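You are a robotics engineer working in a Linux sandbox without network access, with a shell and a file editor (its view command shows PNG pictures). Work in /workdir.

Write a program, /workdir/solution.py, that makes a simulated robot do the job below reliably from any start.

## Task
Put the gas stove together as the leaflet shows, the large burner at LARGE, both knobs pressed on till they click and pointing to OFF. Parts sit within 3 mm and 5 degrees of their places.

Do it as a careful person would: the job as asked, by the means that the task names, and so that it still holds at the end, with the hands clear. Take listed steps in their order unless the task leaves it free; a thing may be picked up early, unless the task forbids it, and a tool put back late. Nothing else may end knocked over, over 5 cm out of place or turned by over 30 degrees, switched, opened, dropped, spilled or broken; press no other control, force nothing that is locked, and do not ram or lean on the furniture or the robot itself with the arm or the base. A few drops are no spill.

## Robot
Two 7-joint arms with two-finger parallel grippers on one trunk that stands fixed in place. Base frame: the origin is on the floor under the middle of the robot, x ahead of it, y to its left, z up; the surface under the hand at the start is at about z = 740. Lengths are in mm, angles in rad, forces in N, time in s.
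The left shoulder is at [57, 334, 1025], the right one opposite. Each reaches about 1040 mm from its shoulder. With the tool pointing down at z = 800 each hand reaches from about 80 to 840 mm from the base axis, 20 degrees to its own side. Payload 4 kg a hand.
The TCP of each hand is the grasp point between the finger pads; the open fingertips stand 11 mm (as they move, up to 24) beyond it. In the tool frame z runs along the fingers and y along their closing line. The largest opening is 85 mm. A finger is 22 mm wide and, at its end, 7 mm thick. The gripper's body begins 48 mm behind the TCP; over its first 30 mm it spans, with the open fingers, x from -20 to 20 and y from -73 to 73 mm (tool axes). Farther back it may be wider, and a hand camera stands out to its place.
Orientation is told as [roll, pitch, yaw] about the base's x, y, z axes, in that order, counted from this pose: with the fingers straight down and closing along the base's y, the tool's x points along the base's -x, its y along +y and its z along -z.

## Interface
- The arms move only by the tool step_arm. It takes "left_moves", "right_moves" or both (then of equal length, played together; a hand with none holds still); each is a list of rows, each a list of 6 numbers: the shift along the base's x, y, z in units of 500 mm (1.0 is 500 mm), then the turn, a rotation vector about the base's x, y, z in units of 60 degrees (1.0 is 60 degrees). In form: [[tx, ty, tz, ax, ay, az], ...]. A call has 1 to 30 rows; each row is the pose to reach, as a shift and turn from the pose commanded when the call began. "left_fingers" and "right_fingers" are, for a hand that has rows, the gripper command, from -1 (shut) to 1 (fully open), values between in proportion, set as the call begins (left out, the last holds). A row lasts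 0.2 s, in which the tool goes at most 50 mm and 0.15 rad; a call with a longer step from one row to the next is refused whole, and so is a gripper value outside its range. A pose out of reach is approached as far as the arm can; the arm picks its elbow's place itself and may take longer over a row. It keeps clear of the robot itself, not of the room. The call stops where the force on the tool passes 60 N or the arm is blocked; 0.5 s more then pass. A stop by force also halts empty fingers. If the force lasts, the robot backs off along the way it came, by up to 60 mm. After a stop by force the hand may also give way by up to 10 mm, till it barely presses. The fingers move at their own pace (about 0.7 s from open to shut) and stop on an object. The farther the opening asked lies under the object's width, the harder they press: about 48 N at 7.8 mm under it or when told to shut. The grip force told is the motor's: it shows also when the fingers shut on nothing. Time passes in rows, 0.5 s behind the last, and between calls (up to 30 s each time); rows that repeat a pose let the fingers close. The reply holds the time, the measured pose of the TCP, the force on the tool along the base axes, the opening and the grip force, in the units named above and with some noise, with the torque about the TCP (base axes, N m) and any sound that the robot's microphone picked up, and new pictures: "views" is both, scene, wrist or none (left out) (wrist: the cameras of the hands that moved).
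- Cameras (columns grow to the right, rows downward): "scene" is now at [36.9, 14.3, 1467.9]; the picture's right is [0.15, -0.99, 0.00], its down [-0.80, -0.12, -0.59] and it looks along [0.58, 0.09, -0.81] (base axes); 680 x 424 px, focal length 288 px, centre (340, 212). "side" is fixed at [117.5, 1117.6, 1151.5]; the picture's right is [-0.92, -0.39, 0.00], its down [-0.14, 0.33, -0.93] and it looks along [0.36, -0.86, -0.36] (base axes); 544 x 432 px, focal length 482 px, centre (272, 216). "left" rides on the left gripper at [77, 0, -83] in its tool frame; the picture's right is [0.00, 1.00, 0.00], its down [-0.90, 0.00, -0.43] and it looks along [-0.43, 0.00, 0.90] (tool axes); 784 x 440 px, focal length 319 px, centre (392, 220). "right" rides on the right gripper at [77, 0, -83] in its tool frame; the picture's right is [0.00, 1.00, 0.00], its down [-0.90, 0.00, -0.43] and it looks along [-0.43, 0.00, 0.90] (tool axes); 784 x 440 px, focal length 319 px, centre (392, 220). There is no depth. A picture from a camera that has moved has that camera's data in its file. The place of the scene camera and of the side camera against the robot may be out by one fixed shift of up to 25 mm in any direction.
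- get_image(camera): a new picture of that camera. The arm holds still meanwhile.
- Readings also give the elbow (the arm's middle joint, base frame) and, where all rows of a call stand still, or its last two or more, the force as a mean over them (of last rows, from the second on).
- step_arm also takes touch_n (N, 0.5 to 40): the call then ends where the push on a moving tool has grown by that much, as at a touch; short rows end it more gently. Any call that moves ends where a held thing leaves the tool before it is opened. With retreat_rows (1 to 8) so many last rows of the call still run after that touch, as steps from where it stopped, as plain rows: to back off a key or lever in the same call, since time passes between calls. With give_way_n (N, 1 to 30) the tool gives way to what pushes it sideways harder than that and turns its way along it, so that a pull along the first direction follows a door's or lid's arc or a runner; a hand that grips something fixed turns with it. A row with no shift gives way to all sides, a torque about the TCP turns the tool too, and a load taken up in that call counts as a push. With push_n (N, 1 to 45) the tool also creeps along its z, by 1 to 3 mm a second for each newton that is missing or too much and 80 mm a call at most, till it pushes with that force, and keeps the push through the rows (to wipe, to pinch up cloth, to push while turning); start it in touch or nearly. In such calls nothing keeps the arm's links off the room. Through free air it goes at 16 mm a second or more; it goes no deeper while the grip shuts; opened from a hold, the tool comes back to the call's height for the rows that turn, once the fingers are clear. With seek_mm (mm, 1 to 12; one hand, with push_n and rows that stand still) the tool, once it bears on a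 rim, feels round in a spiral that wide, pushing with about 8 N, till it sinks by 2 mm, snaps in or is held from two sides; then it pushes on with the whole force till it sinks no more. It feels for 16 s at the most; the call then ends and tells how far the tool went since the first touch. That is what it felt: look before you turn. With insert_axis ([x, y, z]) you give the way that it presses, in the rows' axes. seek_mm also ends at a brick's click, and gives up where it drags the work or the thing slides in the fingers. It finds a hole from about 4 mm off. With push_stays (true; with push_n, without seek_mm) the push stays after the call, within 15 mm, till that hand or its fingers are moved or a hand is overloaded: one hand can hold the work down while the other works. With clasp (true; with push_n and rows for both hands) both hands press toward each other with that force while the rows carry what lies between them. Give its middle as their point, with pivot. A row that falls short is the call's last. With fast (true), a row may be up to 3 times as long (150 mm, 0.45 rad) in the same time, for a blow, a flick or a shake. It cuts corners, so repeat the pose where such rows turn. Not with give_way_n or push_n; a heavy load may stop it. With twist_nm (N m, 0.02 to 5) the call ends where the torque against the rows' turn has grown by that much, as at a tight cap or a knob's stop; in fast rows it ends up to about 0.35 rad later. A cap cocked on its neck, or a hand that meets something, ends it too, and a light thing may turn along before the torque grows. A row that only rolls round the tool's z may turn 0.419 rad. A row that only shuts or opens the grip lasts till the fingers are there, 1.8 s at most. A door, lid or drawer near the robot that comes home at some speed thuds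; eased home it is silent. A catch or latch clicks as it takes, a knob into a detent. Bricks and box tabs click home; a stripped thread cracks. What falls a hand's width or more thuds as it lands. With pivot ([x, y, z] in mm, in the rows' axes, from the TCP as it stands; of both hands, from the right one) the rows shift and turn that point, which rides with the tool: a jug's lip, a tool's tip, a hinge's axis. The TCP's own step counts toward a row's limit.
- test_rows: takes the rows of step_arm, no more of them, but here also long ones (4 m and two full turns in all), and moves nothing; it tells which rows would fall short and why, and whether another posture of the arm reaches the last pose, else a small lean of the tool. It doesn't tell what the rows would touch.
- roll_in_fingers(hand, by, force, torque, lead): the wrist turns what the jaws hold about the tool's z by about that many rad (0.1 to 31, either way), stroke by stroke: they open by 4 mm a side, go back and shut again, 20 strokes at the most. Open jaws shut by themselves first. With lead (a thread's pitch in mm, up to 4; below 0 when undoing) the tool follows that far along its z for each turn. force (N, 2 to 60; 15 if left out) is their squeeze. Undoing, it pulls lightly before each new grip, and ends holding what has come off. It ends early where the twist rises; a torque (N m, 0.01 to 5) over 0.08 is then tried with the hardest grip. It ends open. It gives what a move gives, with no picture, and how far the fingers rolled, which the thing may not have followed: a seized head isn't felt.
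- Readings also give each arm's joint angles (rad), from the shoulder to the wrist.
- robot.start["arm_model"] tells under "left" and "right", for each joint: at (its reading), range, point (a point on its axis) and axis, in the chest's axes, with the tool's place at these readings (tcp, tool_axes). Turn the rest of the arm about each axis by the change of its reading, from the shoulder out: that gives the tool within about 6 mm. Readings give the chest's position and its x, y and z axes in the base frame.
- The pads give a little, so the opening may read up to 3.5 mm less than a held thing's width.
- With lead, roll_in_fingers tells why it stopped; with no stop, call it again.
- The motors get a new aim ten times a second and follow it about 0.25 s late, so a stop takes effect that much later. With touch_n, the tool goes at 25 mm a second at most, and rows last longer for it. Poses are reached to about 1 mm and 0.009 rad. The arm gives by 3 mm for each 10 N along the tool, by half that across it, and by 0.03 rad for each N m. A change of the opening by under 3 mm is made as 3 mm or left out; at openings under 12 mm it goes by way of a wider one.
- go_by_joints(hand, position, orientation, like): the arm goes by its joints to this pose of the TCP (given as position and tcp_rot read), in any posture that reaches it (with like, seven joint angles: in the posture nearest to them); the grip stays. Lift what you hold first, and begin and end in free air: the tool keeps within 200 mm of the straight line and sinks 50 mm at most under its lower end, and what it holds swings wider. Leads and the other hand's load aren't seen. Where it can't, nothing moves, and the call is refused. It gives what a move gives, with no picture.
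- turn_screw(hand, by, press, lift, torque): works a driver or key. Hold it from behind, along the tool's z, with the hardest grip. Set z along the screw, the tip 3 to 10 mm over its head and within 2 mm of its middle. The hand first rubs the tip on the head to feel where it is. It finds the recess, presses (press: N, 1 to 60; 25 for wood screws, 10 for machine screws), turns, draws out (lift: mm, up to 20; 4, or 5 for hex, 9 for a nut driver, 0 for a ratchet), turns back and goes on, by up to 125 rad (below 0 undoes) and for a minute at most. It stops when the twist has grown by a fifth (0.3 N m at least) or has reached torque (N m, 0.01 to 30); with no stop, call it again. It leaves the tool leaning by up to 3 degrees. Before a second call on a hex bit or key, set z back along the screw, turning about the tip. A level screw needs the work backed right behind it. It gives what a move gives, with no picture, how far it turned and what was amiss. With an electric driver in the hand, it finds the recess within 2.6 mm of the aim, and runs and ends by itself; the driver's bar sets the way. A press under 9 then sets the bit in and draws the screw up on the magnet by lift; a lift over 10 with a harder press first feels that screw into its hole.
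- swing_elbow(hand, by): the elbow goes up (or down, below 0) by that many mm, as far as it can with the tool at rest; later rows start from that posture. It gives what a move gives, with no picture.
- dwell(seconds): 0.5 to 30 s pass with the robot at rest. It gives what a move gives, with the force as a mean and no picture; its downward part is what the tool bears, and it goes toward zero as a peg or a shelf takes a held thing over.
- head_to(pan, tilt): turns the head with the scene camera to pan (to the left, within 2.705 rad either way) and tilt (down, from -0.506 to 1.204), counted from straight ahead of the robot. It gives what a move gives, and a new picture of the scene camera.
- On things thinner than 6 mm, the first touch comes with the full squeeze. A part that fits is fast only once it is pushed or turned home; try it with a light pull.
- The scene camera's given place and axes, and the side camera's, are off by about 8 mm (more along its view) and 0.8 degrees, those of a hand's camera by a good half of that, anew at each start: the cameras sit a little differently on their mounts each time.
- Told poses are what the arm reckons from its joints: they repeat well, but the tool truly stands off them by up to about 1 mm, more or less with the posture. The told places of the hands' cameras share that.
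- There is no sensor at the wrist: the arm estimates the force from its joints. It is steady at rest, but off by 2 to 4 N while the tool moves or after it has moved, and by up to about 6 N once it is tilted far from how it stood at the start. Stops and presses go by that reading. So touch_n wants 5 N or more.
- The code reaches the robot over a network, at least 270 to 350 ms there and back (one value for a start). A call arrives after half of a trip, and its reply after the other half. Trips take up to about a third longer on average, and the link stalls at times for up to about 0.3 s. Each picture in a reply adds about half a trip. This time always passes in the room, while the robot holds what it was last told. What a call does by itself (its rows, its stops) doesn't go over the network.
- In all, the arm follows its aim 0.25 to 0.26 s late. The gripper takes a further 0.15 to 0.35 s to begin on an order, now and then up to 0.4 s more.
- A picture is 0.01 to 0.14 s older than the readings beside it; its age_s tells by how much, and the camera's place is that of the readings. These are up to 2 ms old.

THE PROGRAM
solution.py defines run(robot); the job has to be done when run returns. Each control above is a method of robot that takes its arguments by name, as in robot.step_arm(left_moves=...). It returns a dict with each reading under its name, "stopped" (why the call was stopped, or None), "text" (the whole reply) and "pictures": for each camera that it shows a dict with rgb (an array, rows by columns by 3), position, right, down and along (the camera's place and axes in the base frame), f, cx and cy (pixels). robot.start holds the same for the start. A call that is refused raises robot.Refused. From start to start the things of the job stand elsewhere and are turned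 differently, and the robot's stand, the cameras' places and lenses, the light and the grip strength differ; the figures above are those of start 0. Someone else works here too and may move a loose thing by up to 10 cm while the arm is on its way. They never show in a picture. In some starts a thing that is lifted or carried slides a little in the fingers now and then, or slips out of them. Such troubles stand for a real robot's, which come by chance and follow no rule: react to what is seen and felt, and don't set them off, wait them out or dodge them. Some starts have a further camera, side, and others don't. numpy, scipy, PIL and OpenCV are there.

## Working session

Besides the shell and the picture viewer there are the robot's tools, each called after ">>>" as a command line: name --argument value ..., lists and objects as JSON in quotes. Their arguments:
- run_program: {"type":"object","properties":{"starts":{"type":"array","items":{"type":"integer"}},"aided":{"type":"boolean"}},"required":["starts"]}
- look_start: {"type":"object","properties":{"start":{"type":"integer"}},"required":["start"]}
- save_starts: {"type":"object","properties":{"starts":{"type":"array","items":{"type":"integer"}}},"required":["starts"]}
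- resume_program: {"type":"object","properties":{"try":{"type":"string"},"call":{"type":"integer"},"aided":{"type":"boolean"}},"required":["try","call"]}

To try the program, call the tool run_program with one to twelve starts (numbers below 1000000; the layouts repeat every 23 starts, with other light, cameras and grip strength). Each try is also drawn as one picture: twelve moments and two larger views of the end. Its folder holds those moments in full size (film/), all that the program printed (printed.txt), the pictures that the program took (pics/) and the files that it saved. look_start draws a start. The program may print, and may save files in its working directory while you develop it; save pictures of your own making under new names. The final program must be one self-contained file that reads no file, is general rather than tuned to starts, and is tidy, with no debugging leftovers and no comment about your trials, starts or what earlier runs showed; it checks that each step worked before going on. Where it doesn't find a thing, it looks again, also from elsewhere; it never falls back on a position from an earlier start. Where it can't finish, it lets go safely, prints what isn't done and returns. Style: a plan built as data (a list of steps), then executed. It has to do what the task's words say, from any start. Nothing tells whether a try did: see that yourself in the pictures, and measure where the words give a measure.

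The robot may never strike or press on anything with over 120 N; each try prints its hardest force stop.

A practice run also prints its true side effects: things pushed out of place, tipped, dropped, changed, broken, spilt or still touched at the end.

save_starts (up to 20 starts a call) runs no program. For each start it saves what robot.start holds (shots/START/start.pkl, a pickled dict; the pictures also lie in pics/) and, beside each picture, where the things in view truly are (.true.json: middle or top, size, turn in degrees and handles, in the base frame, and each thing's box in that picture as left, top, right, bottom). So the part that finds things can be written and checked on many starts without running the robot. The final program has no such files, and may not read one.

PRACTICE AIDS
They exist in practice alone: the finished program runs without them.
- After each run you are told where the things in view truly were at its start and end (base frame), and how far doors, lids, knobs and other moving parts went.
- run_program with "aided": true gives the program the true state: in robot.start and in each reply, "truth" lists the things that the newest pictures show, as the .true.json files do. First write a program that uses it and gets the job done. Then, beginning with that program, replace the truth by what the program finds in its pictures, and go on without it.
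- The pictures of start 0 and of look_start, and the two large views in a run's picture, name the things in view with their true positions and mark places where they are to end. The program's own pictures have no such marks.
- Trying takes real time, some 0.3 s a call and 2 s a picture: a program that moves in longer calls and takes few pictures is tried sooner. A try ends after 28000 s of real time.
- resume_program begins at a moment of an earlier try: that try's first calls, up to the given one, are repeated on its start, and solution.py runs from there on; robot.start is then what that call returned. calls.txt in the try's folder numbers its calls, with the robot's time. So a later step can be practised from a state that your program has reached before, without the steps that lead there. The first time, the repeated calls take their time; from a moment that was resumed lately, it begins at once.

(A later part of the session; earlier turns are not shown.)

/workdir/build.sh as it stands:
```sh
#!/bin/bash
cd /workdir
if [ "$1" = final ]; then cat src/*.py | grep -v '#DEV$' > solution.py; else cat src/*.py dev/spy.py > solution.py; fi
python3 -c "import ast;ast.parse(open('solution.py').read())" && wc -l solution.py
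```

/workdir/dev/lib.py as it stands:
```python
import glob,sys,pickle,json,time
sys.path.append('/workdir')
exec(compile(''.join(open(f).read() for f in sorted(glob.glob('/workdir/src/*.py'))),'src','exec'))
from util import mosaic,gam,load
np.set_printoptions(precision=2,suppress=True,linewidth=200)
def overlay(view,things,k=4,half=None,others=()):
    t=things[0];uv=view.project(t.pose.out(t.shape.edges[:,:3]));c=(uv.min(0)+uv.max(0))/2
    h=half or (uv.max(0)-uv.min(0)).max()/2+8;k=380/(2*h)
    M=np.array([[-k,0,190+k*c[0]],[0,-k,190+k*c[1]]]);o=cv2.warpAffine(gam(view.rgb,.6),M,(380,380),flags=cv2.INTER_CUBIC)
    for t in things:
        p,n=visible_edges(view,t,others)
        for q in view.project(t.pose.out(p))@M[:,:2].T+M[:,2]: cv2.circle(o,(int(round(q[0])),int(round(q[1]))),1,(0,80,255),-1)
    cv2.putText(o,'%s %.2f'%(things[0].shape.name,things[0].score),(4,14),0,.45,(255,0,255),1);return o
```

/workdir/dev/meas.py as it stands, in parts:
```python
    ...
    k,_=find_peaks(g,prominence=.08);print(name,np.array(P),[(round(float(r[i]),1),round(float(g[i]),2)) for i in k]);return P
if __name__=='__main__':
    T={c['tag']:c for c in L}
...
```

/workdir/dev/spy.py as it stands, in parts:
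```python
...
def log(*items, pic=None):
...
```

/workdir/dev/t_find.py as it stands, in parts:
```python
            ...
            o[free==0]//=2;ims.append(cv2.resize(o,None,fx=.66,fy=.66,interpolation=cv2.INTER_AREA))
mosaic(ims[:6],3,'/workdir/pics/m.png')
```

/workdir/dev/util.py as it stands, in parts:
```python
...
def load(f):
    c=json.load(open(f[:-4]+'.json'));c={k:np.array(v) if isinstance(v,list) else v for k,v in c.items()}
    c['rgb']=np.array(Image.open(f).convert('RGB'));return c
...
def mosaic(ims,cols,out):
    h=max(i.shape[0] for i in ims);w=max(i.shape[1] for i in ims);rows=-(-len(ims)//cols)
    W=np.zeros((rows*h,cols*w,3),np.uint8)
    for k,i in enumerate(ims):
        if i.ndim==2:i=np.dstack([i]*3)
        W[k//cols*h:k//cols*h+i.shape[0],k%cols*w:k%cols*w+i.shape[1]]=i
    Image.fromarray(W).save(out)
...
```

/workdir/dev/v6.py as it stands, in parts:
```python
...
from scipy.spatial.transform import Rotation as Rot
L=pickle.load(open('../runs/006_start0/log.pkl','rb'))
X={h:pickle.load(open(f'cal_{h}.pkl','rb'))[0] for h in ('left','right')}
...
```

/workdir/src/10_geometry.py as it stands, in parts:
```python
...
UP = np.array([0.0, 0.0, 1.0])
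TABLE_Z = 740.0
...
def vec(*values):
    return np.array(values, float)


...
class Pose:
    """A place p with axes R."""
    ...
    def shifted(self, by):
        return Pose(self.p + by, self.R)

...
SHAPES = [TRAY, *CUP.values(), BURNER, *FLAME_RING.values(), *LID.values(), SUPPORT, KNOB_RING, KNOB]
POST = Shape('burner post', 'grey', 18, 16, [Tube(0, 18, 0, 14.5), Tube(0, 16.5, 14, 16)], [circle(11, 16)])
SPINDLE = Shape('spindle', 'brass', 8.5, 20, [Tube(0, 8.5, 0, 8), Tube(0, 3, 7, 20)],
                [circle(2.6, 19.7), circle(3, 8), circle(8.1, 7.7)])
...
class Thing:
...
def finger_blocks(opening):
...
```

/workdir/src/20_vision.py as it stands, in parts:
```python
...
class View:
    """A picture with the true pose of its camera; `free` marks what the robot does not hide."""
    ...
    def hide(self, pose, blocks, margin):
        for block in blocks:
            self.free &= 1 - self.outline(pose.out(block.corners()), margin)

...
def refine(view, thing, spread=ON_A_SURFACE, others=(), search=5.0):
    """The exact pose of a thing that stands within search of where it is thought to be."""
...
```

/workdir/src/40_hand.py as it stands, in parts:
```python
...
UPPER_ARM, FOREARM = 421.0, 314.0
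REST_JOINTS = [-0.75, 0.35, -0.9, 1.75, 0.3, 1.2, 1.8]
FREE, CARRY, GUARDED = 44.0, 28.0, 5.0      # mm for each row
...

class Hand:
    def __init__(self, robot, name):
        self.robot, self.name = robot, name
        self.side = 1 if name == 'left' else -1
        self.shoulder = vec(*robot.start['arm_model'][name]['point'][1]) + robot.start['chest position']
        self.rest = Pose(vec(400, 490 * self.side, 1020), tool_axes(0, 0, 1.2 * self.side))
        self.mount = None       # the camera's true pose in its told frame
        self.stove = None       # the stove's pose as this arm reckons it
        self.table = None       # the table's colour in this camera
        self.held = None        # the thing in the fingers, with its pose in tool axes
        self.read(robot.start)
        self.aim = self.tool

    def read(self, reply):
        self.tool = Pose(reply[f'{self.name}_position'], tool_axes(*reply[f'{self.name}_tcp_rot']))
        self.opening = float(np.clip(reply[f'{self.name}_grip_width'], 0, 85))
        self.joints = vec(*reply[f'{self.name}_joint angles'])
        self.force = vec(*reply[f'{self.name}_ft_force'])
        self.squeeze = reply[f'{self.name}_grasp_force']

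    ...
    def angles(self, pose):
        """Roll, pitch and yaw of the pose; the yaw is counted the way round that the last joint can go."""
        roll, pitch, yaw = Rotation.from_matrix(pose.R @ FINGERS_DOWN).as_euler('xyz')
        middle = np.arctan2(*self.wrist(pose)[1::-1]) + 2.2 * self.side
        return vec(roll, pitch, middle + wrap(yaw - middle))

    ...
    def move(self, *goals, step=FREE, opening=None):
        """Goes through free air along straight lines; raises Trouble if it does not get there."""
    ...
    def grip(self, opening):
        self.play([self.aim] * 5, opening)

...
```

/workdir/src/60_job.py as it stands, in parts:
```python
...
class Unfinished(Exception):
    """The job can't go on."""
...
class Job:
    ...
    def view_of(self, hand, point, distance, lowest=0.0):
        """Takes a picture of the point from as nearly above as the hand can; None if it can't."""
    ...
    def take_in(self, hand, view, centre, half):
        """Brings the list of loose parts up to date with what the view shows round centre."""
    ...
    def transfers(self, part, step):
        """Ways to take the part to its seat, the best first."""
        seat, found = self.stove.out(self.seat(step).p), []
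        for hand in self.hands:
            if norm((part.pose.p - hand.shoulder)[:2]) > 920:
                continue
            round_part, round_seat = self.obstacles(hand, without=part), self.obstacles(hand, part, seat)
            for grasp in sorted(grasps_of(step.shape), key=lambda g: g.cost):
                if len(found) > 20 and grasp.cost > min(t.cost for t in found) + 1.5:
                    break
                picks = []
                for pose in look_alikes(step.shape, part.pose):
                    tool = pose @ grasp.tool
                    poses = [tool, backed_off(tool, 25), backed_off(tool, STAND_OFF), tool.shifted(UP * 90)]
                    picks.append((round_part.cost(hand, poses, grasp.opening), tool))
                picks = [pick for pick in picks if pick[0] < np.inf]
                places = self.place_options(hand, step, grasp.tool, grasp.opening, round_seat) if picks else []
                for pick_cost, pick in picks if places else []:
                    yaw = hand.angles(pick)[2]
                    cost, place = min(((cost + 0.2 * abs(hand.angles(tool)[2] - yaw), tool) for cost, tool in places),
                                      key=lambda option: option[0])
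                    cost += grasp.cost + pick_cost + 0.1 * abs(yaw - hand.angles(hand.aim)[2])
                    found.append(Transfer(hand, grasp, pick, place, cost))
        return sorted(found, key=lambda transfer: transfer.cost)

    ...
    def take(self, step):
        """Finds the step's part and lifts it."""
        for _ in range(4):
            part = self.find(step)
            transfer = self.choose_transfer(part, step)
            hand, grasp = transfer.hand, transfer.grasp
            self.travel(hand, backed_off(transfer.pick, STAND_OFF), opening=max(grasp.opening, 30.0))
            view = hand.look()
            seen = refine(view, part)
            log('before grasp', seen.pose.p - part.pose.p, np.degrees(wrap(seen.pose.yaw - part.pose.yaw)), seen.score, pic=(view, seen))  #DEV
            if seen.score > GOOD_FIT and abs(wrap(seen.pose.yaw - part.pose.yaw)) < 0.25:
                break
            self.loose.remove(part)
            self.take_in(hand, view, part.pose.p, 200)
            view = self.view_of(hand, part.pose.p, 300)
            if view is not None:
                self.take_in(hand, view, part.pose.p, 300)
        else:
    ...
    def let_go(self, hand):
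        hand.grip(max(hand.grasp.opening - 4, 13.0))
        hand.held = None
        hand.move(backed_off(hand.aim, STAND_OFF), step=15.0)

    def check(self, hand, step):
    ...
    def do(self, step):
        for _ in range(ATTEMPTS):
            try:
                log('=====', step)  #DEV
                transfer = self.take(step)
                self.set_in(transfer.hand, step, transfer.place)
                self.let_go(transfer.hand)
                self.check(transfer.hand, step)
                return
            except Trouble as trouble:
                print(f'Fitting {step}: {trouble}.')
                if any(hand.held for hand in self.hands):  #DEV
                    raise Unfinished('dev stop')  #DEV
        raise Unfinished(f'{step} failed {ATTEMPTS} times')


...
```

View /workdir/runs/008_start0/film.png

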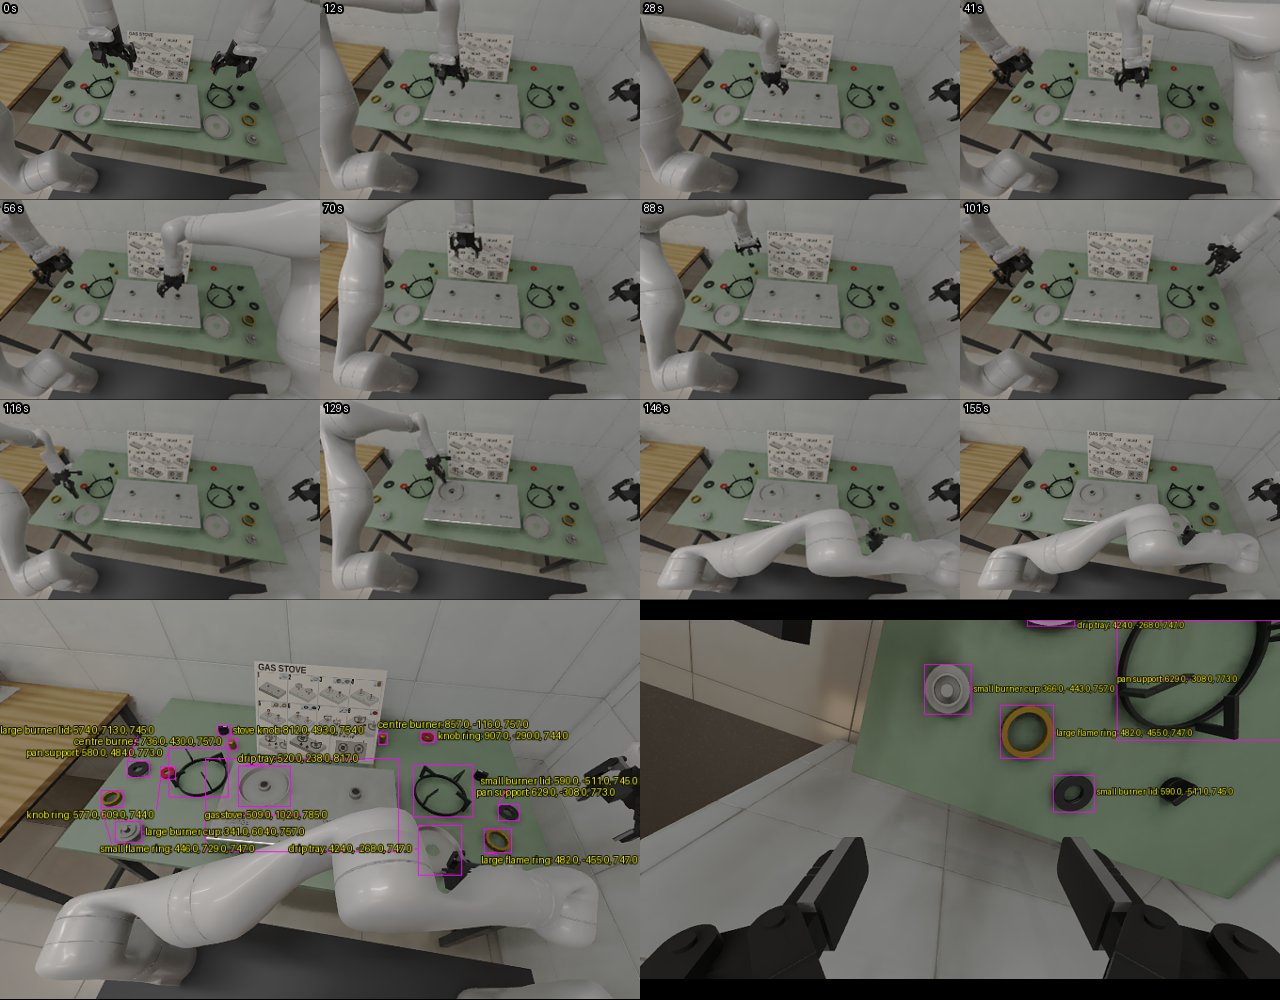

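```bash
cd /workdir && cat runs/008_start0/calls.txt | tail -12 | cut -c1-200; ls runs/008_start0/pics | tail -8; cat > dev/show.py <<'E'
import sys; sys.path.insert(0,'/workdir/dev')
from lib import *
BY={s.name:s for s in SHAPES+[POST,SPINDLE]}
def run_dir(n): return glob.glob('/workdir/runs/%03d_*'%int(n))[0]
def load_run(n):
    d=run_dir(n);pics,views=pickle.load(open(d+'/log.pkl','rb'))
    files=sorted(f for f in glob.glob(d+'/pics/*.png') if not f.split('/')[-1].startswith('000'))
    calls=sorted(views)
    if len(files)!=len(calls): print('pics',len(files),'views',len(calls))
    for c,f in zip(calls,files): views[c]['file']=f
    return pics,views
def get_view(views,c):
    v=views[c];pic=load(v['file']);w=View(pic,None,v['table']);w.told=Pose(*v['told']);w.camera=Pose(*v['cam']);w.tool=Pose(*v['tool'])
    w.hide(w.tool,finger_blocks(v['opening']),3);w.opening=v['opening'];w.call=c;w.hand=v['hand'];return w
def unpack(t): return Thing(BY[t[0]],Pose(t[1],t[2]),t[3])
if __name__=='__main__':
    pics,views=load_run(sys.argv[1]);lo,hi=int(sys.argv[2]),int(sys.argv[3]);tags=sys.argv[4].split(',') if len(sys.argv)>4 else None
    ims=[]
    for p in pics:
        if lo<=p['call']<=hi and (not tags or p['tag'] in tags):
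            o=overlay(get_view(views,p['call']),[unpack(p['thing'])],others=[unpack(t) for t in p['others']])
            cv2.putText(o,'%d %s'%(p['call'],p['tag']),(4,372),0,.5,(255,255,0),1);ims.append(o)
    mosaic(ims[:12],min(4,len(ims)),'/workdir/pics/m.png');print(len(ims))
E
cat dev/util.py; python3 dev/show.py 8 0 100
```

```text
57 132.1 s step_arm
58 134.8 s step_arm
59 137.2 s step_arm
60 139.1 s step_arm
61 140.1 s step_arm
62 141.1 s test_rows
63 145.8 s step_arm
64 146.9 s step_arm
65 148.7 s step_arm
66 150.6 s step_arm
67 152.9 s step_arm
68 154.5 s step_arm
067_left.json
067_left.png
074_left.json
074_left.png
081_left.json
081_left.png
085_left.json
085_left.png
import json,numpy as np,cv2
from PIL import Image
def load(f):
    c=json.load(open(f[:-4]+'.json'));c={k:np.array(v) if isinstance(v,list) else v for k,v in c.items()}
    c['rgb']=np.array(Image.open(f).convert('RGB'));return c
def ray(c,u,v): 
    d=c['along']+c['right']*(u-c['cx'])/c['f']+c['down']*(v-c['cy'])/c['f'];return d/np.linalg.norm(d)
def proj(c,P):
    d=np.asarray(P,float)-c['position'];z=d@c['along']
    return np.stack([c['cx']+c['f']*(d@c['right'])/z,c['cy']+c['f']*(d@c['down'])/z],-1)
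def tri(obs):
    A=np.zeros((3,3));b=np.zeros(3)
    for c,u,v in obs:
        d=ray(c,u,v);M=np.eye(3)-np.outer(d,d);A+=M;b+=M@c['position']
    return np.linalg.solve(A,b)
def mosaic(ims,cols,out):
    h=max(i.shape[0] for i in ims);w=max(i.shape[1] for i in ims);rows=-(-len(ims)//cols)
    W=np.zeros((rows*h,cols*w,3),np.uint8)
    for k,i in enumerate(ims):
        if i.ndim==2:i=np.dstack([i]*3)
        W[k//cols*h:k//cols*h+i.shape[0],k%cols*w:k%cols*w+i.shape[1]]=i
    Image.fromarray(W).save(out)
def gam(i,g=.7): return (255*(i/255.)**g).astype(np.uint8)
def ortho(c,z,x0,x1,y0,y1,res):
    X,Y=np.meshgrid(np.arange(x1,x0,-res),np.arange(y1,y0,-res),indexing='ij')
    uv=proj(c,np.stack([X,Y,np.full_like(X,z)],-1).astype(float)).astype(np.float32)
    return cv2.remap(c['rgb'],uv[...,0]-.5,uv[...,1]-.5,cv2.INTER_LINEAR)
6
```

View /workdir/pics/m.png

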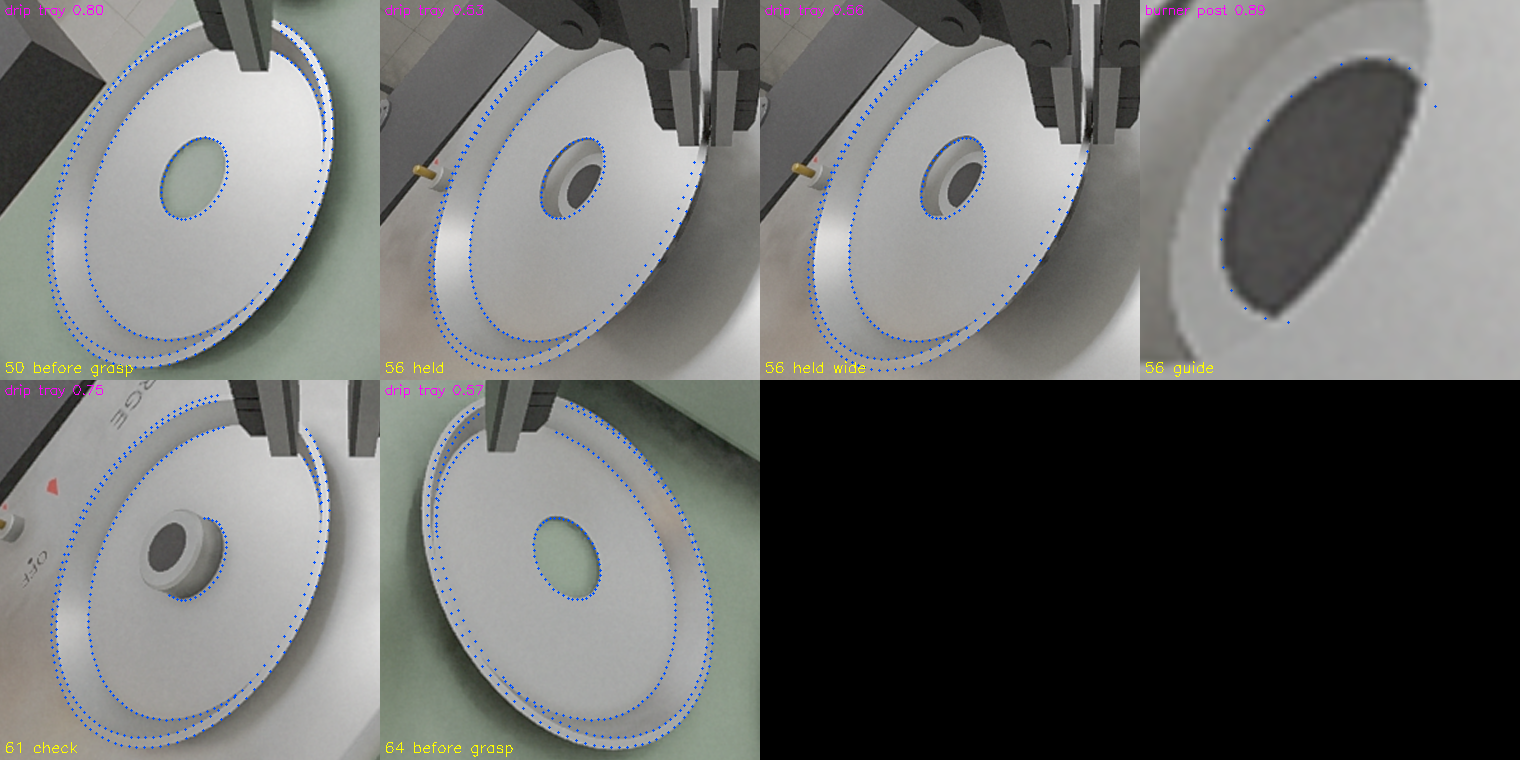

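```bash
cd /workdir && python3 - <<'E'
p='src/40_hand.py';s=open(p).read()
s=s.replace("REST_JOINTS = [-0.75, 0.35, -0.9, 1.75, 0.3, 1.2, 1.8]","REST_JOINTS = [-1.05, 0.29, -0.8, 1.71, 0.22, 1.24, 2.16]")
s=s.replace('''class Hand:
''','''class Slipped(Trouble):
    """The part has left the fingers."""


class Hand:
''')
s=s.replace("""        self.read(robot.start)
""","""        self.grasp = None       # how it was taken
        self.arrived = True     # whether the last call went to its end
        self.read(robot.start)
""")
s=s.replace("""            self.aim = self.tool
        return reply
""","""            self.aim = self.tool
        if self.held and ('left the tool' in reply['text'] or self.opening < max(1.5, self.grasp.width - 6)):
            raise Slipped(f'the {self.held.shape.name} slipped out of the fingers')
        return reply
""")
open(p,'w').write(s)
p='src/60_job.py';s=open(p).read()
s=s.replace("""                    cost += grasp.cost + pick_cost + 0.1 * abs(yaw - hand.angles(hand.aim)[2])
""","""                    cost += grasp.cost + pick_cost + 0.1 * abs(yaw - hand.angles(hand.aim)[2])
                    cost += max(0.0, -hand.side * pick.p[1]) / 100
""")
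s=s.replace("""            seen = refine(view, part)
            log('before""","""            seen = refine(view, part, (3, 3, 0.4, 0.001, 0.001, 0.1 if step.shape.period else 0.001))
            log('before""")
s=s.replace("""        hand.grip(max(hand.grasp.opening - 4, 13.0))
        hand.held = None
""","""        hand.held = None
        hand.grip(max(hand.grasp.opening - 4, 13.0))
""")
s=s.replace("""                if any(hand.held for hand in self.hands):  #DEV
                    raise Unfinished('dev stop')  #DEV
""","""                log('TROUBLE', trouble)  #DEV
                for hand in self.hands:
                    if hand.held and isinstance(trouble, Slipped):
                        place, hand.held = (hand.tool @ hand.held.pose).p, None
                        hand.move(hand.aim.shifted(UP * 70), step=20.0)
                        view = self.view_of(hand, vec(*place[:2], TABLE_Z), 300)
                        self.take_in(hand, view, place, 300)
                if any(hand.held for hand in self.hands):  #DEV
                    raise Unfinished('dev stop')  #DEV
""")
open(p,'w').write(s)
E
./build.sh
```

```text
1595 solution.py
```

>>> run_program --starts '[0,1,2]'

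```text
start 0: the program ran to its end; ended at 284 s after 127 calls; force stops 0; side effects: none; picture: runs/009_start0/film.png
truly, at the start (base frame, mm): gas stove middle [509.0, 102.0, 785.0], turned -87.0 degrees; drip tray middle [376.0, 486.0, 747.0], turned -92.0 degrees; large burner cup middle [400.0, 628.0, 757.0], turned -108.0 degrees; large flame ring middle [482.0, -455.0, 747.0], turned -86.0 degrees; centre burner middle [736.0, 430.0, 757.0], turned 128.0 degrees; pan support middle [580.0, 484.0, 773.0], turned -89.0 degrees; large burner lid middle [574.0, 713.0, 745.0], turned 147.0 degrees; knob ring middle [577.0, 609.0, 744.0], turned -96.0 degrees; drip tray middle [418.0, -269.0, 747.0], turned -82.0 degrees; small burner cup middle [366.0, -443.0, 757.0], turned -152.0 degrees; small flame ring middle [446.0, 729.0, 747.0], turned 17.0 degrees; centre burner middle [857.0, -116.0, 757.0], turned 90.0 degrees; pan support middle [629.0, -308.0, 773.0], turned -90.0 degrees; small burner lid middle [590.0, -511.0, 745.0], turned 155.0 degrees; knob ring middle [907.0, -290.0, 744.0], turned 50.0 degrees; stove knob middle [812.0, 493.0, 754.0], turned -174.0 degrees
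truly, at the end (base frame, mm): gas stove middle [509.0, 102.0, 785.0], turned -87.0 degrees; drip tray middle [520.0, 238.0, 817.0], turned -89.0 degrees; large burner cup middle [519.0, 238.0, 830.0], turned -105.0 degrees; large flame ring middle [482.0, -455.0, 747.0], turned -86.0 degrees; centre burner middle [518.0, 238.0, 849.0], turned 132.0 degrees; pan support middle [580.0, 484.0, 773.0], turned -89.0 degrees; large burner lid middle [574.0, 713.0, 745.0], turned 147.0 degrees; knob ring middle [577.0, 609.0, 744.0], turned -96.0 degrees; drip tray middle [535.0, -32.0, 817.0], turned -77.0 degrees; small burner cup middle [536.0, -32.0, 830.0], turned -151.0 degrees; small flame ring middle [446.0, 729.0, 747.0], turned 17.0 degrees; centre burner middle [857.0, -116.0, 757.0], turned 90.0 degrees; pan support middle [629.0, -308.0, 773.0], turned -90.0 degrees; small burner lid middle [590.0, -511.0, 745.0], turned 155.0 degrees; knob ring middle [907.0, -290.0, 744.0], turned 50.0 degrees; stove knob middle [812.0, 493.0, 754.0], turned -174.0 degrees
Fitting the centre burner at SMALL: no hand can take the centre burner to its place.
Fitting the centre burner at SMALL: no hand can take the centre burner to its place.
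Fitting the centre burner at SMALL: no hand can take the centre burner to its place.
Fitting the centre burner at SMALL: no hand can take the centre burner to its place.
Fitting the centre burner at SMALL: no hand can take the centre burner to its place.
Fitting the centre burner at SMALL: no hand can take the centre burner to its place.
Stopped: the centre burner at SMALL failed 6 times.
Not done: the centre burner at SMALL, the large flame ring at LARGE, the small flame ring at SMALL, the large burner lid at LARGE, the small burner lid at SMALL, the pan support at LARGE, the pan support at SMALL, the knob ring at LARGE, the knob ring at SMALL, the knob at LARGE, the knob at SMALL.

start 1: the program ran to its end; ended at 171 s after 71 calls; force stops 0; side effects: stove tray small is still touched; picture: runs/009_start1/film.png
truly, at the start (base frame, mm): gas stove middle [452.0, -117.0, 785.0], turned -90.0 degrees; drip tray middle [361.0, 311.0, 747.0], turned 168.0 degrees; large burner cup middle [549.0, 532.0, 757.0], turned 106.0 degrees; large flame ring middle [407.0, -700.0, 747.0], turned 85.0 degrees; centre burner middle [715.0, 332.0, 757.0], turned 110.0 degrees; pan support middle [561.0, 292.0, 773.0], turned -97.0 degrees; large burner lid middle [565.0, 435.0, 745.0], turned -90.0 degrees; knob ring middle [702.0, 206.0, 744.0], turned 13.0 degrees; drip tray middle [324.0, -517.0, 747.0], turned 90.0 degrees; small burner cup middle [304.0, -723.0, 757.0], turned -75.0 degrees; small flame ring middle [374.0, 459.0, 747.0], turned -85.0 degrees; centre burner middle [689.0, -444.0, 757.0], turned 106.0 degrees; pan support middle [564.0, -488.0, 773.0], turned -91.0 degrees; small burner lid middle [600.0, -630.0, 745.0],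 turned -166.0 degrees; knob ring middle [513.0, -736.0, 744.0], turned -142.0 degrees; stove knob middle [684.0, 518.0, 754.0], turned 37.0 degrees
truly, at the end (base frame, mm): gas stove middle [452.0, -117.0, 785.0], turned -90.0 degrees; drip tray middle [471.0, 18.0, 817.0], turned 168.0 degrees; large burner cup middle [549.0, 532.0, 757.0], turned 106.0 degrees; large flame ring middle [407.0, -700.0, 747.0], turned 85.0 degrees; centre burner middle [715.0, 332.0, 757.0], turned 110.0 degrees; pan support middle [561.0, 292.0, 773.0], turned -97.0 degrees; large burner lid middle [565.0, 435.0, 745.0], turned -90.0 degrees; knob ring middle [702.0, 206.0, 744.0], turned 13.0 degrees; drip tray middle [466.0, -256.0, 835.0], turned 92.0 degrees; small burner cup middle [304.0, -723.0, 757.0], turned -75.0 degrees; small flame ring middle [374.0, 459.0, 747.0], turned -85.0 degrees; centre burner middle [689.0, -444.0, 757.0], turned 106.0 degrees; pan support middle [564.0, -488.0, 773.0], turned -91.0 degrees; small burner lid middle [600.0, -630.0, 745.0], turned -166.0 degrees; knob ring middle [513.0, -736.0, 744.0], turned -142.0 degrees; stove knob middle [684.0, 518.0, 754.0], turned 37.0 degrees
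Fitting the drip tray at SMALL: the drip tray does not show in the fingers.
Stopped: dev stop.
Not done: the drip tray at SMALL, the large burner cup at LARGE, the small burner cup at SMALL, the centre burner at LARGE, the centre burner at SMALL, the large flame ring at LARGE, the small flame ring at SMALL, the large burner lid at LARGE, the small burner lid at SMALL, the pan support at LARGE, the pan support at SMALL, the knob ring at LARGE, the knob ring at SMALL, the knob at LARGE, the knob at SMALL.

start 2: the program ran to its end; ended at 552 s after 260 calls; force stops 0; side effects: stove support large is still touched; stove bezel large is still touched; picture: runs/009_start2/film.png
truly, at the start (base frame, mm): gas stove middle [498.0, 94.0, 785.0], turned -89.0 degrees; drip tray middle [328.0, 486.0, 747.0], turned -88.0 degrees; large burner cup middle [521.0, 626.0, 757.0], turned -23.0 degrees; large flame ring middle [421.0, -428.0, 747.0], turned 53.0 degrees; centre burner middle [781.0, 432.0, 757.0], turned -126.0 degrees; pan support middle [531.0, 467.0, 773.0], turned -88.0 degrees; large burner lid middle [622.0, 621.0, 745.0], turned 0.0 degrees; knob ring middle [428.0, 616.0, 744.0], turned 36.0 degrees; drip tray middle [332.0, -278.0, 747.0], turned -93.0 degrees; small burner cup middle [330.0, -530.0, 757.0], turned -10.0 degrees; small flame ring middle [673.0, 434.0, 747.0], turned -137.0 degrees; centre burner middle [707.0, -223.0, 757.0], turned 30.0 degrees; pan support middle [545.0, -278.0, 773.0], turned -90.0 degrees; small burner lid middle [577.0, -443.0, 745.0], turned 102.0 degrees; knob ring middle [714.0, -304.0, 744.0], turned -112.0 degrees; stove knob middle [740.0, 621.0, 754.0], turned -135.0 degrees
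truly, at the end (base frame, mm): gas stove middle [498.0, 94.0, 785.0], turned -89.0 degrees; drip tray middle [513.0, 230.0, 817.0], turned -75.0 degrees; large burner cup middle [512.0, 230.0, 831.0], turned -11.0 degrees; large flame ring middle [512.0, 230.0, 840.0], turned 34.0 degrees; centre burner middle [512.0, 229.0, 849.0], turned -115.0 degrees; pan support middle [515.0, 232.0, 843.0], turned -67.0 degrees; large burner lid middle [513.0, 229.0, 847.0], turned 11.0 degrees; knob ring middle [461.0, 167.0, 857.0], turned -6.0 degrees; drip tray middle [520.0, -41.0, 817.0], turned -89.0 degrees; small burner cup middle [520.0, -40.0, 830.0], turned -9.0 degrees; small flame ring middle [520.0, -41.0, 839.0], turned -136.0 degrees; centre burner middle [520.0, -40.0, 849.0], turned 32.0 degrees; pan support middle [520.0, -40.0, 843.0], turned -88.0 degrees; small burner lid middle [520.0, -41.0, 846.0], turned 104.0 degrees; knob ring middle [714.0, -304.0, 744.0], turned -112.0 degrees; stove knob middle [740.0, 621.0, 754.0], turned -135.0 degrees
Fitting the knob ring at LARGE: the knob ring at LARGE does not go into its seat.
Stopped: dev stop.
Not done: the knob ring at LARGE, the knob ring at SMALL, the knob at LARGE, the knob at SMALL.
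```

```bash
cd /workdir && sed -n '/=====/,$p' runs/009_start2/log.txt | grep -v 'travel\|rest' | cut -c1-190
```

```text
[45 100s] ===== the drip tray at LARGE
[48 106s] transfer left cost 0.1 [386.98 542.14 768.7 ] [ 0.5  -0.    2.34] -> [0.49 0.   2.38]
[50 111s] before grasp [ 0.22  0.92 -0.14] -0.00 0.77
[53 117s] grip 4.30 33.50 [-0.53 -0.26  0.2 ] [-1.3  0.5  2.8]
[56 123s] held level [ 1.07 -1.09  5.06] 0.39 free [ 1.65 -2.39  1.4 ] [ 1.68 -0.43 -0.06] 0.51
[56 123s] held wide [ 1.54 -1.67  3.06] [ 1.29 -0.47 -0.09] 0.50
[56 123s] guide burner post [ 1.21  0.52 -0.01] [ 1.21  0.52 -0.01] 0.64
[58 128s] down [-0.3   0.39 -0.77] [-0.9  1.1  3.3] 4.30
[61 134s] check [ 0.5   0.54 -0.81] [-0.21  0.54 -0.05] 0.71 firm [ 1.3   1.12 -0.01] 0.71
[61 134s] ===== the drip tray at SMALL
[63 138s] transfer right cost 0.4 [ 351.69 -356.8   768.39] [-0.5 -0.  -2.9] -> [-0.5  -0.   -2.85]
[65 144s] before grasp [ 0.4  -0.6   0.04] -0.00 0.84
[68 149s] grip 4.10 32.90 [ 0.11  0.71 -0.18] [-0.4  0.6  1.2]
[71 156s] held level [-2.12  0.19  5.2 ] 0.53 free [-1.79  1.9   1.05] [-1.47 -0.04 -0.  ] 0.58
[71 156s] held wide [-1.79  1.19  2.89] [-1.14  0.06 -0.01] 0.70
[71 156s] guide burner post [ 0.85 -0.27 -0.  ] [ 0.85 -0.27 -0.  ] 0.84
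[73 161s] down [-0.38  0.33 -1.59] [-1.7  2.9 -1.2] 4.10
[76 166s] check [ 0.83 -1.15 -0.52] [ 0.21  0.06 -0.08] 0.81 firm [ 1.04 -1.58 -0.02] 0.77
[76 166s] ===== the large burner cup at LARGE
[78 171s] transfer left cost 0.0 [521.6  625.91 765.72] [-0.    0.    1.05] -> [0.   0.   1.08]
[80 175s] before grasp [-0.21  0.03 -0.3 ] 0.00 0.77
[83 181s] grip 67.20 37.00 [0.12 0.27 0.29] [0.1 0.  0.7]
[86 188s] held level [ 0.6  -0.36 -0.07] 0.60 free [ 0.27 -0.39  0.24] [-0.02 -0.34 -0.  ] 0.61
[86 188s] held wide [ 0.27 -0.39  0.24] [-0.02 -0.34 -0.  ] 0.61
[86 188s] guide burner post [ 0.3  -0.29 -0.  ] [ 0.3  -0.29 -2.  ] 0.73
[88 194s]    > step_arm stopped in row 9 (left hand): touch
[88 194s] down [-0.25  0.1   1.35] [-0.1 -0.3  2.4] 67.20
[91 199s] check [ 0.39 -0.13  1.7 ] [ 0.73 -0.19 -0.02] 0.74 firm [0.62 0.1  0.02] 0.54
[91 199s] ===== the small burner cup at SMALL
[93 202s] transfer right cost 0.3 [ 330.32 -531.72  768.14] [-0.    0.13 -1.31] -> [ 0.    0.14 -1.28]
[95 206s] before grasp [-0.19 -0.18  0.07] 0.00 0.81
[98 212s] grip 55.60 36.40 [-0.33  0.59 -0.12] [ 0.6 -0.8 -0.3]
[101 219s] held level [-0.04  0.06 -0.89] 0.68 free [-1.17  0.14 -0.09] [-0.18 -1.39 -0.03] 0.68
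[101 219s] guide burner post [ 0.    0.18 -0.  ] [ 0.    0.18 -2.  ] 1.00
[103 224s]    > step_arm stopped in row 9 (right hand): touch
[103 224s] down [0.09 0.25 1.73] [-0.3  0.6  0.9] 55.60
[106 229s] check [ 0.31 -0.38  0.72] [-1.19  0.47 -0.04] 0.84 firm [ 0.62 -0.12  0.01] 0.74
[106 229s] ===== the centre burner at LARGE
[108 233s] transfer left cost 0.5 [778.56 430.41 779.53] [-0.   -0.14  0.52] -> [ 0.   -0.14  0.55]
[110 237s] before grasp [ 0.15 -0.01 -0.31] 0.00 0.77
[113 244s] grip 25.60 36.70 [ 0.29  0.39 -0.02] [0.1 0.3 0.6]
[116 250s] held level [-0.36 -0.42  0.98] 0.90 free [ 0.   -0.46  0.12] [ 0.16 -0.42 -0.02] 0.90
[116 250s] guide large burner cup [-0.31  0.13  0.02] [  0.31   0.22 -18.97] 0.62
[118 254s] down [ 0.38 -0.21 -0.16] [0.5 0.7 3.7] 25.60
[121 259s] check [-0.35  0.4  -0.83] [-0.15  1.28  0.01] 0.83 firm [-0.18  0.32 -0.  ] 0.71
[121 259s] ===== the centre burner at SMALL
[124 265s] transfer right cost 0.0 [ 707.36 -222.54  779.38] [ 0.    0.   -1.31] -> [ 0.    0.   -1.28]
[126 270s] before grasp [ 0.12 -0.48 -0.44] 0.00 0.96
[129 276s] grip 25.20 37.20 [-0.18 -0.18  0.36] [0.7 0.  1. ]
[132 282s] held level [-0.21  0.14  1.03] 0.97 free [-0.23  0.18  1.42] [-0.17  0.56  0.  ] 1.00
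[132 282s] guide small burner cup [-0.27  0.26  0.01] [  0.35   0.14 -18.98] 0.75
[134 286s] down [ 0.09  0.66 -0.21] [-1.9 -0.8  2.3] 25.20
[137 291s] check [ 0.06  1.06 -0.49] [1.13 1.28 0.01] 0.83 firm [ 0.65  0.78 -0.  ] 0.90
[137 291s] ===== the large flame ring at LARGE
[138 291s] transfer right cost 0.4 [ 421.4  -429.33  761.7 ] [-0.    0.14 -1.57] -> [ 0.    0.14 -2.07]
[140 297s] before grasp [-0.21 -0.44 -0.32] -0.00 0.81
[143 302s] grip 67.60 36.20 [-0.08  0.17  0.42] [0.9 0.5 0. ]
[147 312s] held level [-0.02  0.08 -0.01] 0.76 free [-0.2   0.05  0.21] [-0.58 -0.31 -0.08] 0.81
[147 312s] guide large burner cup [-1.19  0.45  0.01] [ -0.57   0.55 -18.97] 0.90
[149 318s] down [ 0.36 -0.4   1.01] [ 0.1 -0.6  3.3] 67.60
[152 324s] check [-0.17  0.49  1.68] [-0.43  0.79 -0.03] 0.82 firm [-0.69  0.02  0.02] 0.68
[152 324s] ===== the small flame ring at SMALL
[155 332s] transfer left cost 0.0 [673.41 434.14 765.19] [-0.   -0.    0.79] -> [0.   0.   0.81]
[157 336s] before grasp [-0.5   0.04 -0.09] -0.00 0.82
[160 342s] grip 56.00 36.30 [-0.21 -0.18 -0.19] [ 0.1 -0.5  1.2]
[164 350s] held level [-0.2  -0.16 -0.5 ] 0.74 free [-0.56 -0.15 -0.13] [-0.16 -0.8  -0.  ] 0.73
[164 350s] guide small burner cup [-0.74  0.08  0.01] [ -0.13  -0.04 -18.98] 0.76
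[166 356s] down [ 0.34 -0.73  1.01] [-0.6  1.3  5.4] 56.00
[169 361s] check [ 0.41 -1.09  0.5 ] [ 0.51 -0.23 -0.01] 0.86 firm [ 0.53 -1.    0.02] 0.85
[169 361s] ===== the large burner lid at LARGE
[170 361s] transfer left cost 0.0 [621.91 619.76 762.64] [-0.    0.    1.05] -> [0.   0.   1.08]
[172 369s] before grasp [-0.15  0.56 -0.3 ] -0.00 0.70
[175 374s] grip 70.00 36.40 [ 0.03 -0.12  0.16] [ 1.4 -0.3  1.5]
[178 381s] held level [-0.69 -0.14  0.4 ] 0.68 free [-0.94 -0.15  0.74] [ 0.2  -0.54  0.  ] 0.69
[178 381s] guide centre burner [-0.25 -0.31 -0.01] [-0.44  0.02 -8.01] 0.84
[178 381s] guide large flame ring [0.61 0.19 0.03] [-0.08  0.21 -7.95] 0.59
[180 387s] down [ 0.8  -0.16  1.26] [-0.6 -0.9  7.7] 70.00
[183 392s] check [ 0.87 -0.13  0.72] [ 0.65 -0.15 -0.01] 0.85 firm [0.99 0.04 0.03] 0.84
[183 392s] ===== the small burner lid at SMALL
[185 396s] transfer right cost 0.0 [ 576.69 -441.96  765.39] [-0.   -0.   -1.31] -> [ 0.    0.   -1.28]
[187 400s] before grasp [ 0.09 -0.31  0.38] 0.00 0.71
[190 405s] grip 58.00 36.90 [ 0.02 -0.34 -0.07] [0.2 1.1 0.6]
[193 412s] held level [0.28 0.3  0.57] 0.76 free [0.1  0.33 0.8 ] [-0.37 -0.31 -0.  ] 0.75
[193 412s] guide centre burner [ 0.22  0.   -0.01] [ 0.87  0.79 -8.01] 0.96
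[193 412s] guide small flame ring [-0.02  0.71  0.02] [ 0.51 -0.29 -7.97] 0.65
[195 418s] down [0.34 0.2  1.74] [ 0.3 -0.7  5.8] 58.00
[198 423s] check [0.64 0.1  1.9 ] [-0.41 -0.06 -0.03] 0.87 firm [ 0.66 -0.41  0.02] 0.64
[198 423s] ===== the pan support at LARGE
[200 427s] transfer left cost 0.0 [495.92 429.42 813.25] [0.   0.   0.82] -> [0.   0.   0.81]
[202 430s] before grasp [-0.11  0.12 -0.13] 0.21 0.70
[205 436s] grip 4.80 35.10 [-0.36  0.18  0.17] [ 0.7 -0.5  1. ]
[208 443s] held level [-0.07 -0.21 -0.32] 0.83 free [-0.02 -0.21 -0.25] [-0.07  0.18 -0.01] 0.82
[208 443s] guide drip tray [-0.81 -1.09  0.  ] [ 0.49  0.03 -0.01] 0.92
[210 450s] down [ 0.03 -0.24  0.48] [0.7 2.2 3.3] 4.80
[213 455s] check [ 0.25 -0.31  0.46] [ 0.96 -0.87  0.34] 0.73 firm [-0.16 -0.8  -0.03] 0.68
[213 455s] ===== the pan support at SMALL
[215 459s] transfer right cost 0.0 [ 508.17 -240.39  812.79] [-0.    0.   -0.79] -> [ 0.    0.   -0.76]
[217 463s] before grasp [ 0.05 -0.37 -0.12] -0.01 0.81
[220 469s] grip 4.80 34.30 [-0.16  0.19 -0.41] [-0.3  1.8 -0.2]
[223 475s] held level [-0.57  0.22 -1.81] 0.83 free [-0.33  0.2  -1.26] [-0.29  0.79  0.21] 0.86
[223 475s] guide drip tray [-0.77  1.19  0.03] [ 0.26 -0.38  0.01] 0.91
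[225 482s] down [0.33 0.37 1.73] [-0.9 -0.5  2.9] 4.80
[228 487s] check [0.41 0.4  1.14] [0.6  0.73 0.29] 0.78 firm [0.65 0.16 0.01] 0.73
[228 487s] ===== the knob ring at LARGE
[230 492s] transfer left cost 0.2 [427.64 615.85 764.21] [-0.    0.    1.05] -> [0.   0.   0.29]
[232 496s] before grasp [ 0.09 -0.01 -0.13] 0.00 0.82
[235 502s] grip 47.60 36.50 [-0.23  0.16 -0.28] [ 0.  -0.1  1.8]
[239 511s] held level [-2.05  0.2   2.77] 0.38 free [-2.67  0.2   3.59] [-0.02 -1.35 -0.  ] 0.39
[239 511s] held wide [-2.46  0.28 -1.8 ] [  0.27 -25.9    0.06] 0.66
[239 511s] guide spindle [ 0.08  0.13 -0.  ] [ 0.08  0.13 -0.  ] 0.77
[241 515s] held level [-1.05 -0.12  0.95] 0.72 free [-1.26 -0.17  1.17] [ 0.25 -1.44  0.13] 0.74
[241 515s] guide spindle [ 0.09  0.1  -0.  ] [ 0.09  0.1  -0.  ] 0.94
[243 520s]    > step_arm stopped in row 9 (left hand): touch
[243 520s] down [ 1.56  1.07 11.57] [ 0.7 -0.4  1.2] 47.60
[245 523s] held level [ 1.41 -0.32 -1.07] 0.63 free [ 0.54 -0.31 -0.6 ] [-0.06 -5.64 -0.03] 0.78
[245 523s] guide spindle [ 0.13 -0.12  0.  ] [ 0.13 -0.12  0.  ] 0.85
[247 526s] held level [ 0.07 -0.08  0.09] 0.78 free [-0.65  0.01  0.3 ] [-0.01 -8.3  -0.01] 0.78
[247 526s] guide spindle [ 0.17 -0.18 -0.  ] [ 0.17 -0.18 -0.  ] 0.96
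[249 530s]    > step_arm stopped in row 5 (left hand): touch
[249 530s] down [ 5.28  6.75 21.98] [-0.9  0.2  1.1] 47.20
[251 533s] held level [ 0.82 -0.01 -0.79] 0.86 free [ 0.71  0.   -0.74] [-0.01 -0.85 -0.01] 0.85
[251 533s] guide spindle [ 0.16 -0.3   0.  ] [ 0.16 -0.3   0.  ] 0.94
[253 538s]    > step_arm stopped in row 10 (left hand): touch
[253 538s] down [3.51 3.04 8.79] [0.3 0.2 1.5] 47.20
[255 542s] held level [-0.57  0.04  1.36] 0.73 free [-1.29  0.04  1.68] [-0.05 -5.97 -0.04] 0.81
[255 542s] guide spindle [0.24 0.11 0.  ] [0.24 0.11 0.  ] 0.93
[257 544s] held level [0.03 0.07 0.04] 0.76 free [ 1.26 -0.05 -0.93] [0.06 9.38 0.04] 0.69
[257 544s] guide spindle [ 0.43 -0.04  0.  ] [ 0.43 -0.04  0.  ] 0.90
[259 549s]    > step_arm stopped in row 7 (left hand): touch
[259 549s] down [ 5.42  9.5  17.73] [ 0.2 -0.7  1.6] 46.80
[260 552s] TROUBLE the knob ring at LARGE does not go into its seat
```

```bash
cd /workdir && sed -i "s#def run_dir(n): return glob.glob('/workdir/runs/%03d_\*'%int(n))\[0\]#def run_dir(n):\n    a,_,b=str(n).partition('.');return sorted(glob.glob('/workdir/runs/%03d_%s'%(int(a),'*start'+b if b else '*')))[0]#" dev/show.py && python3 dev/show.py 9.2 230 260 "before grasp,held,held wide"
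```

```text
9
```

View /workdir/pics/m.png

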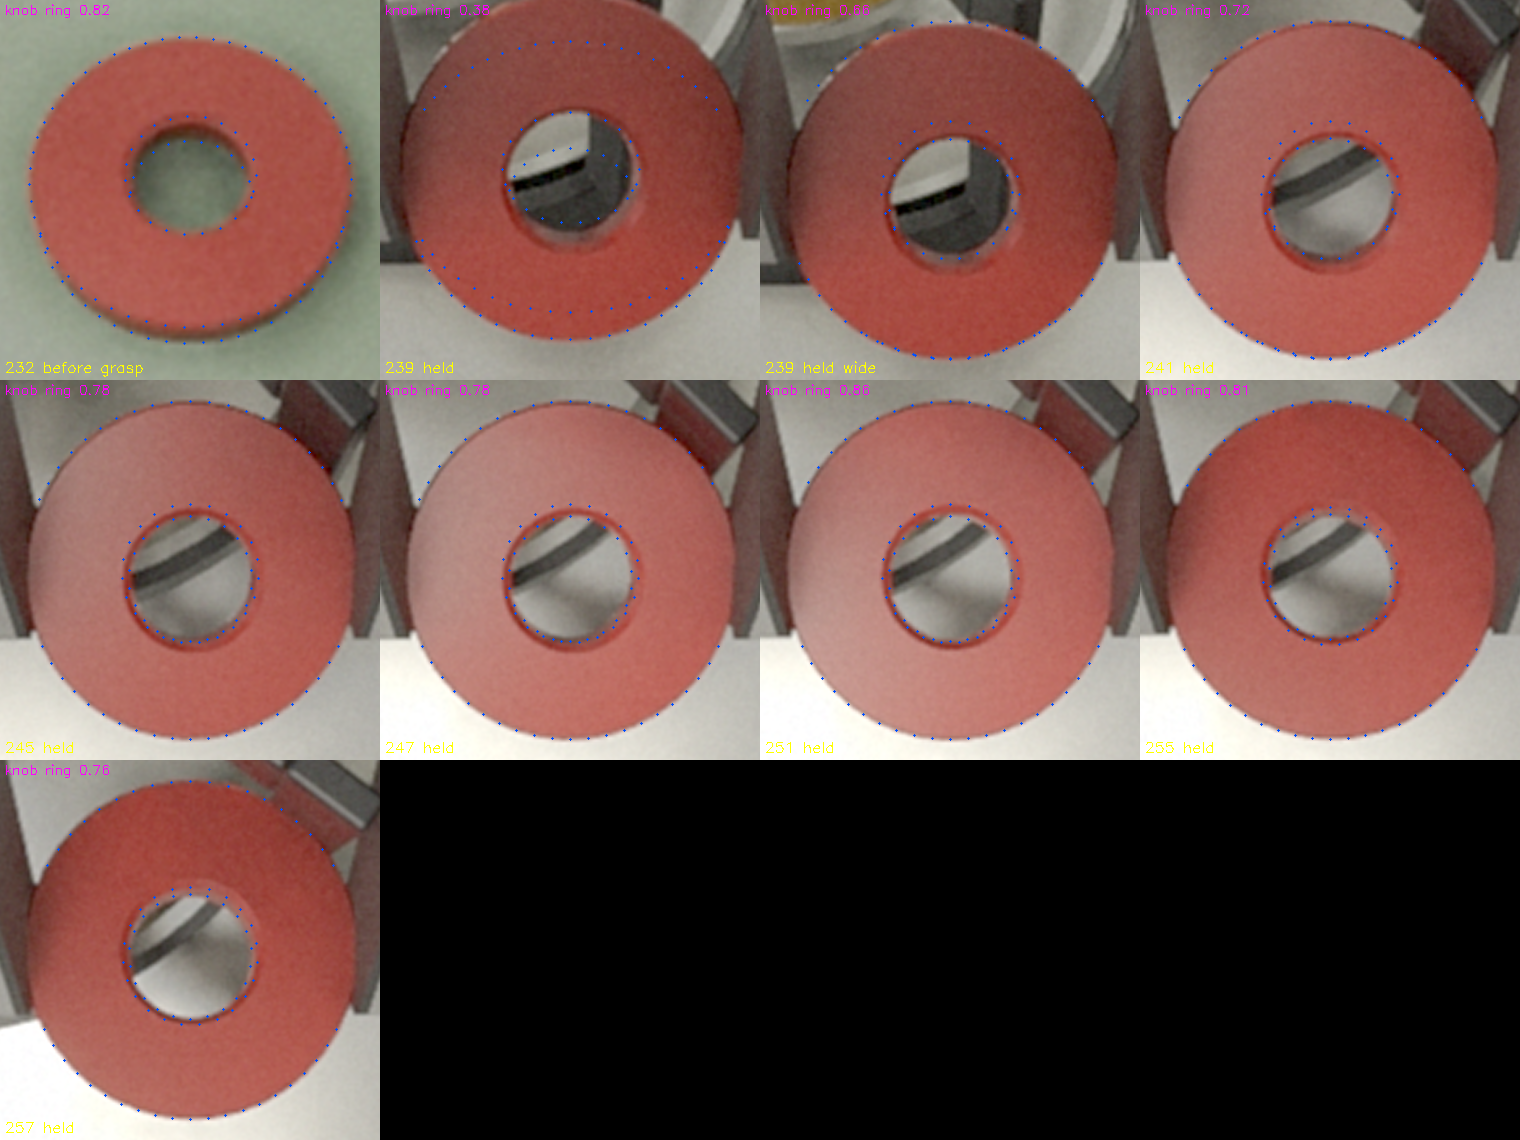

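```bash
cd /workdir && sed -n '/===== the knob ring at LARGE/,$p' runs/009_start2/log.txt | grep 'travel' | cut -c1-190; python3 - <<'E'
import sys; sys.path.insert(0,'/workdir/dev')
from show import *
pics,views=load_run('9.2')
mosaic([gam(get_view(views,c).rgb) for c in (232,239,241,245)],2,'/workdir/pics/m.png')
E
ls runs/009_start2/film
```

```text
[228 487s] travel right [([ 400., -490., 1020.])] [ 0.   0.  -1.2]
[230 492s] travel left [([428., 616., 824.])] [-0.    0.    1.05]
[236 503s] travel left [([428., 616., 910.]), ([430., 168., 910.]), ([430., 168., 875.])] [0.   0.   0.29]
00_0s.png
01_27s.png
02_55s.png
03_90s.png
04_117s.png
05_145s.png
06_181s.png
07_226s.png
08_284s.png
09_376s.png
10_467s.png
11_552s.png
```

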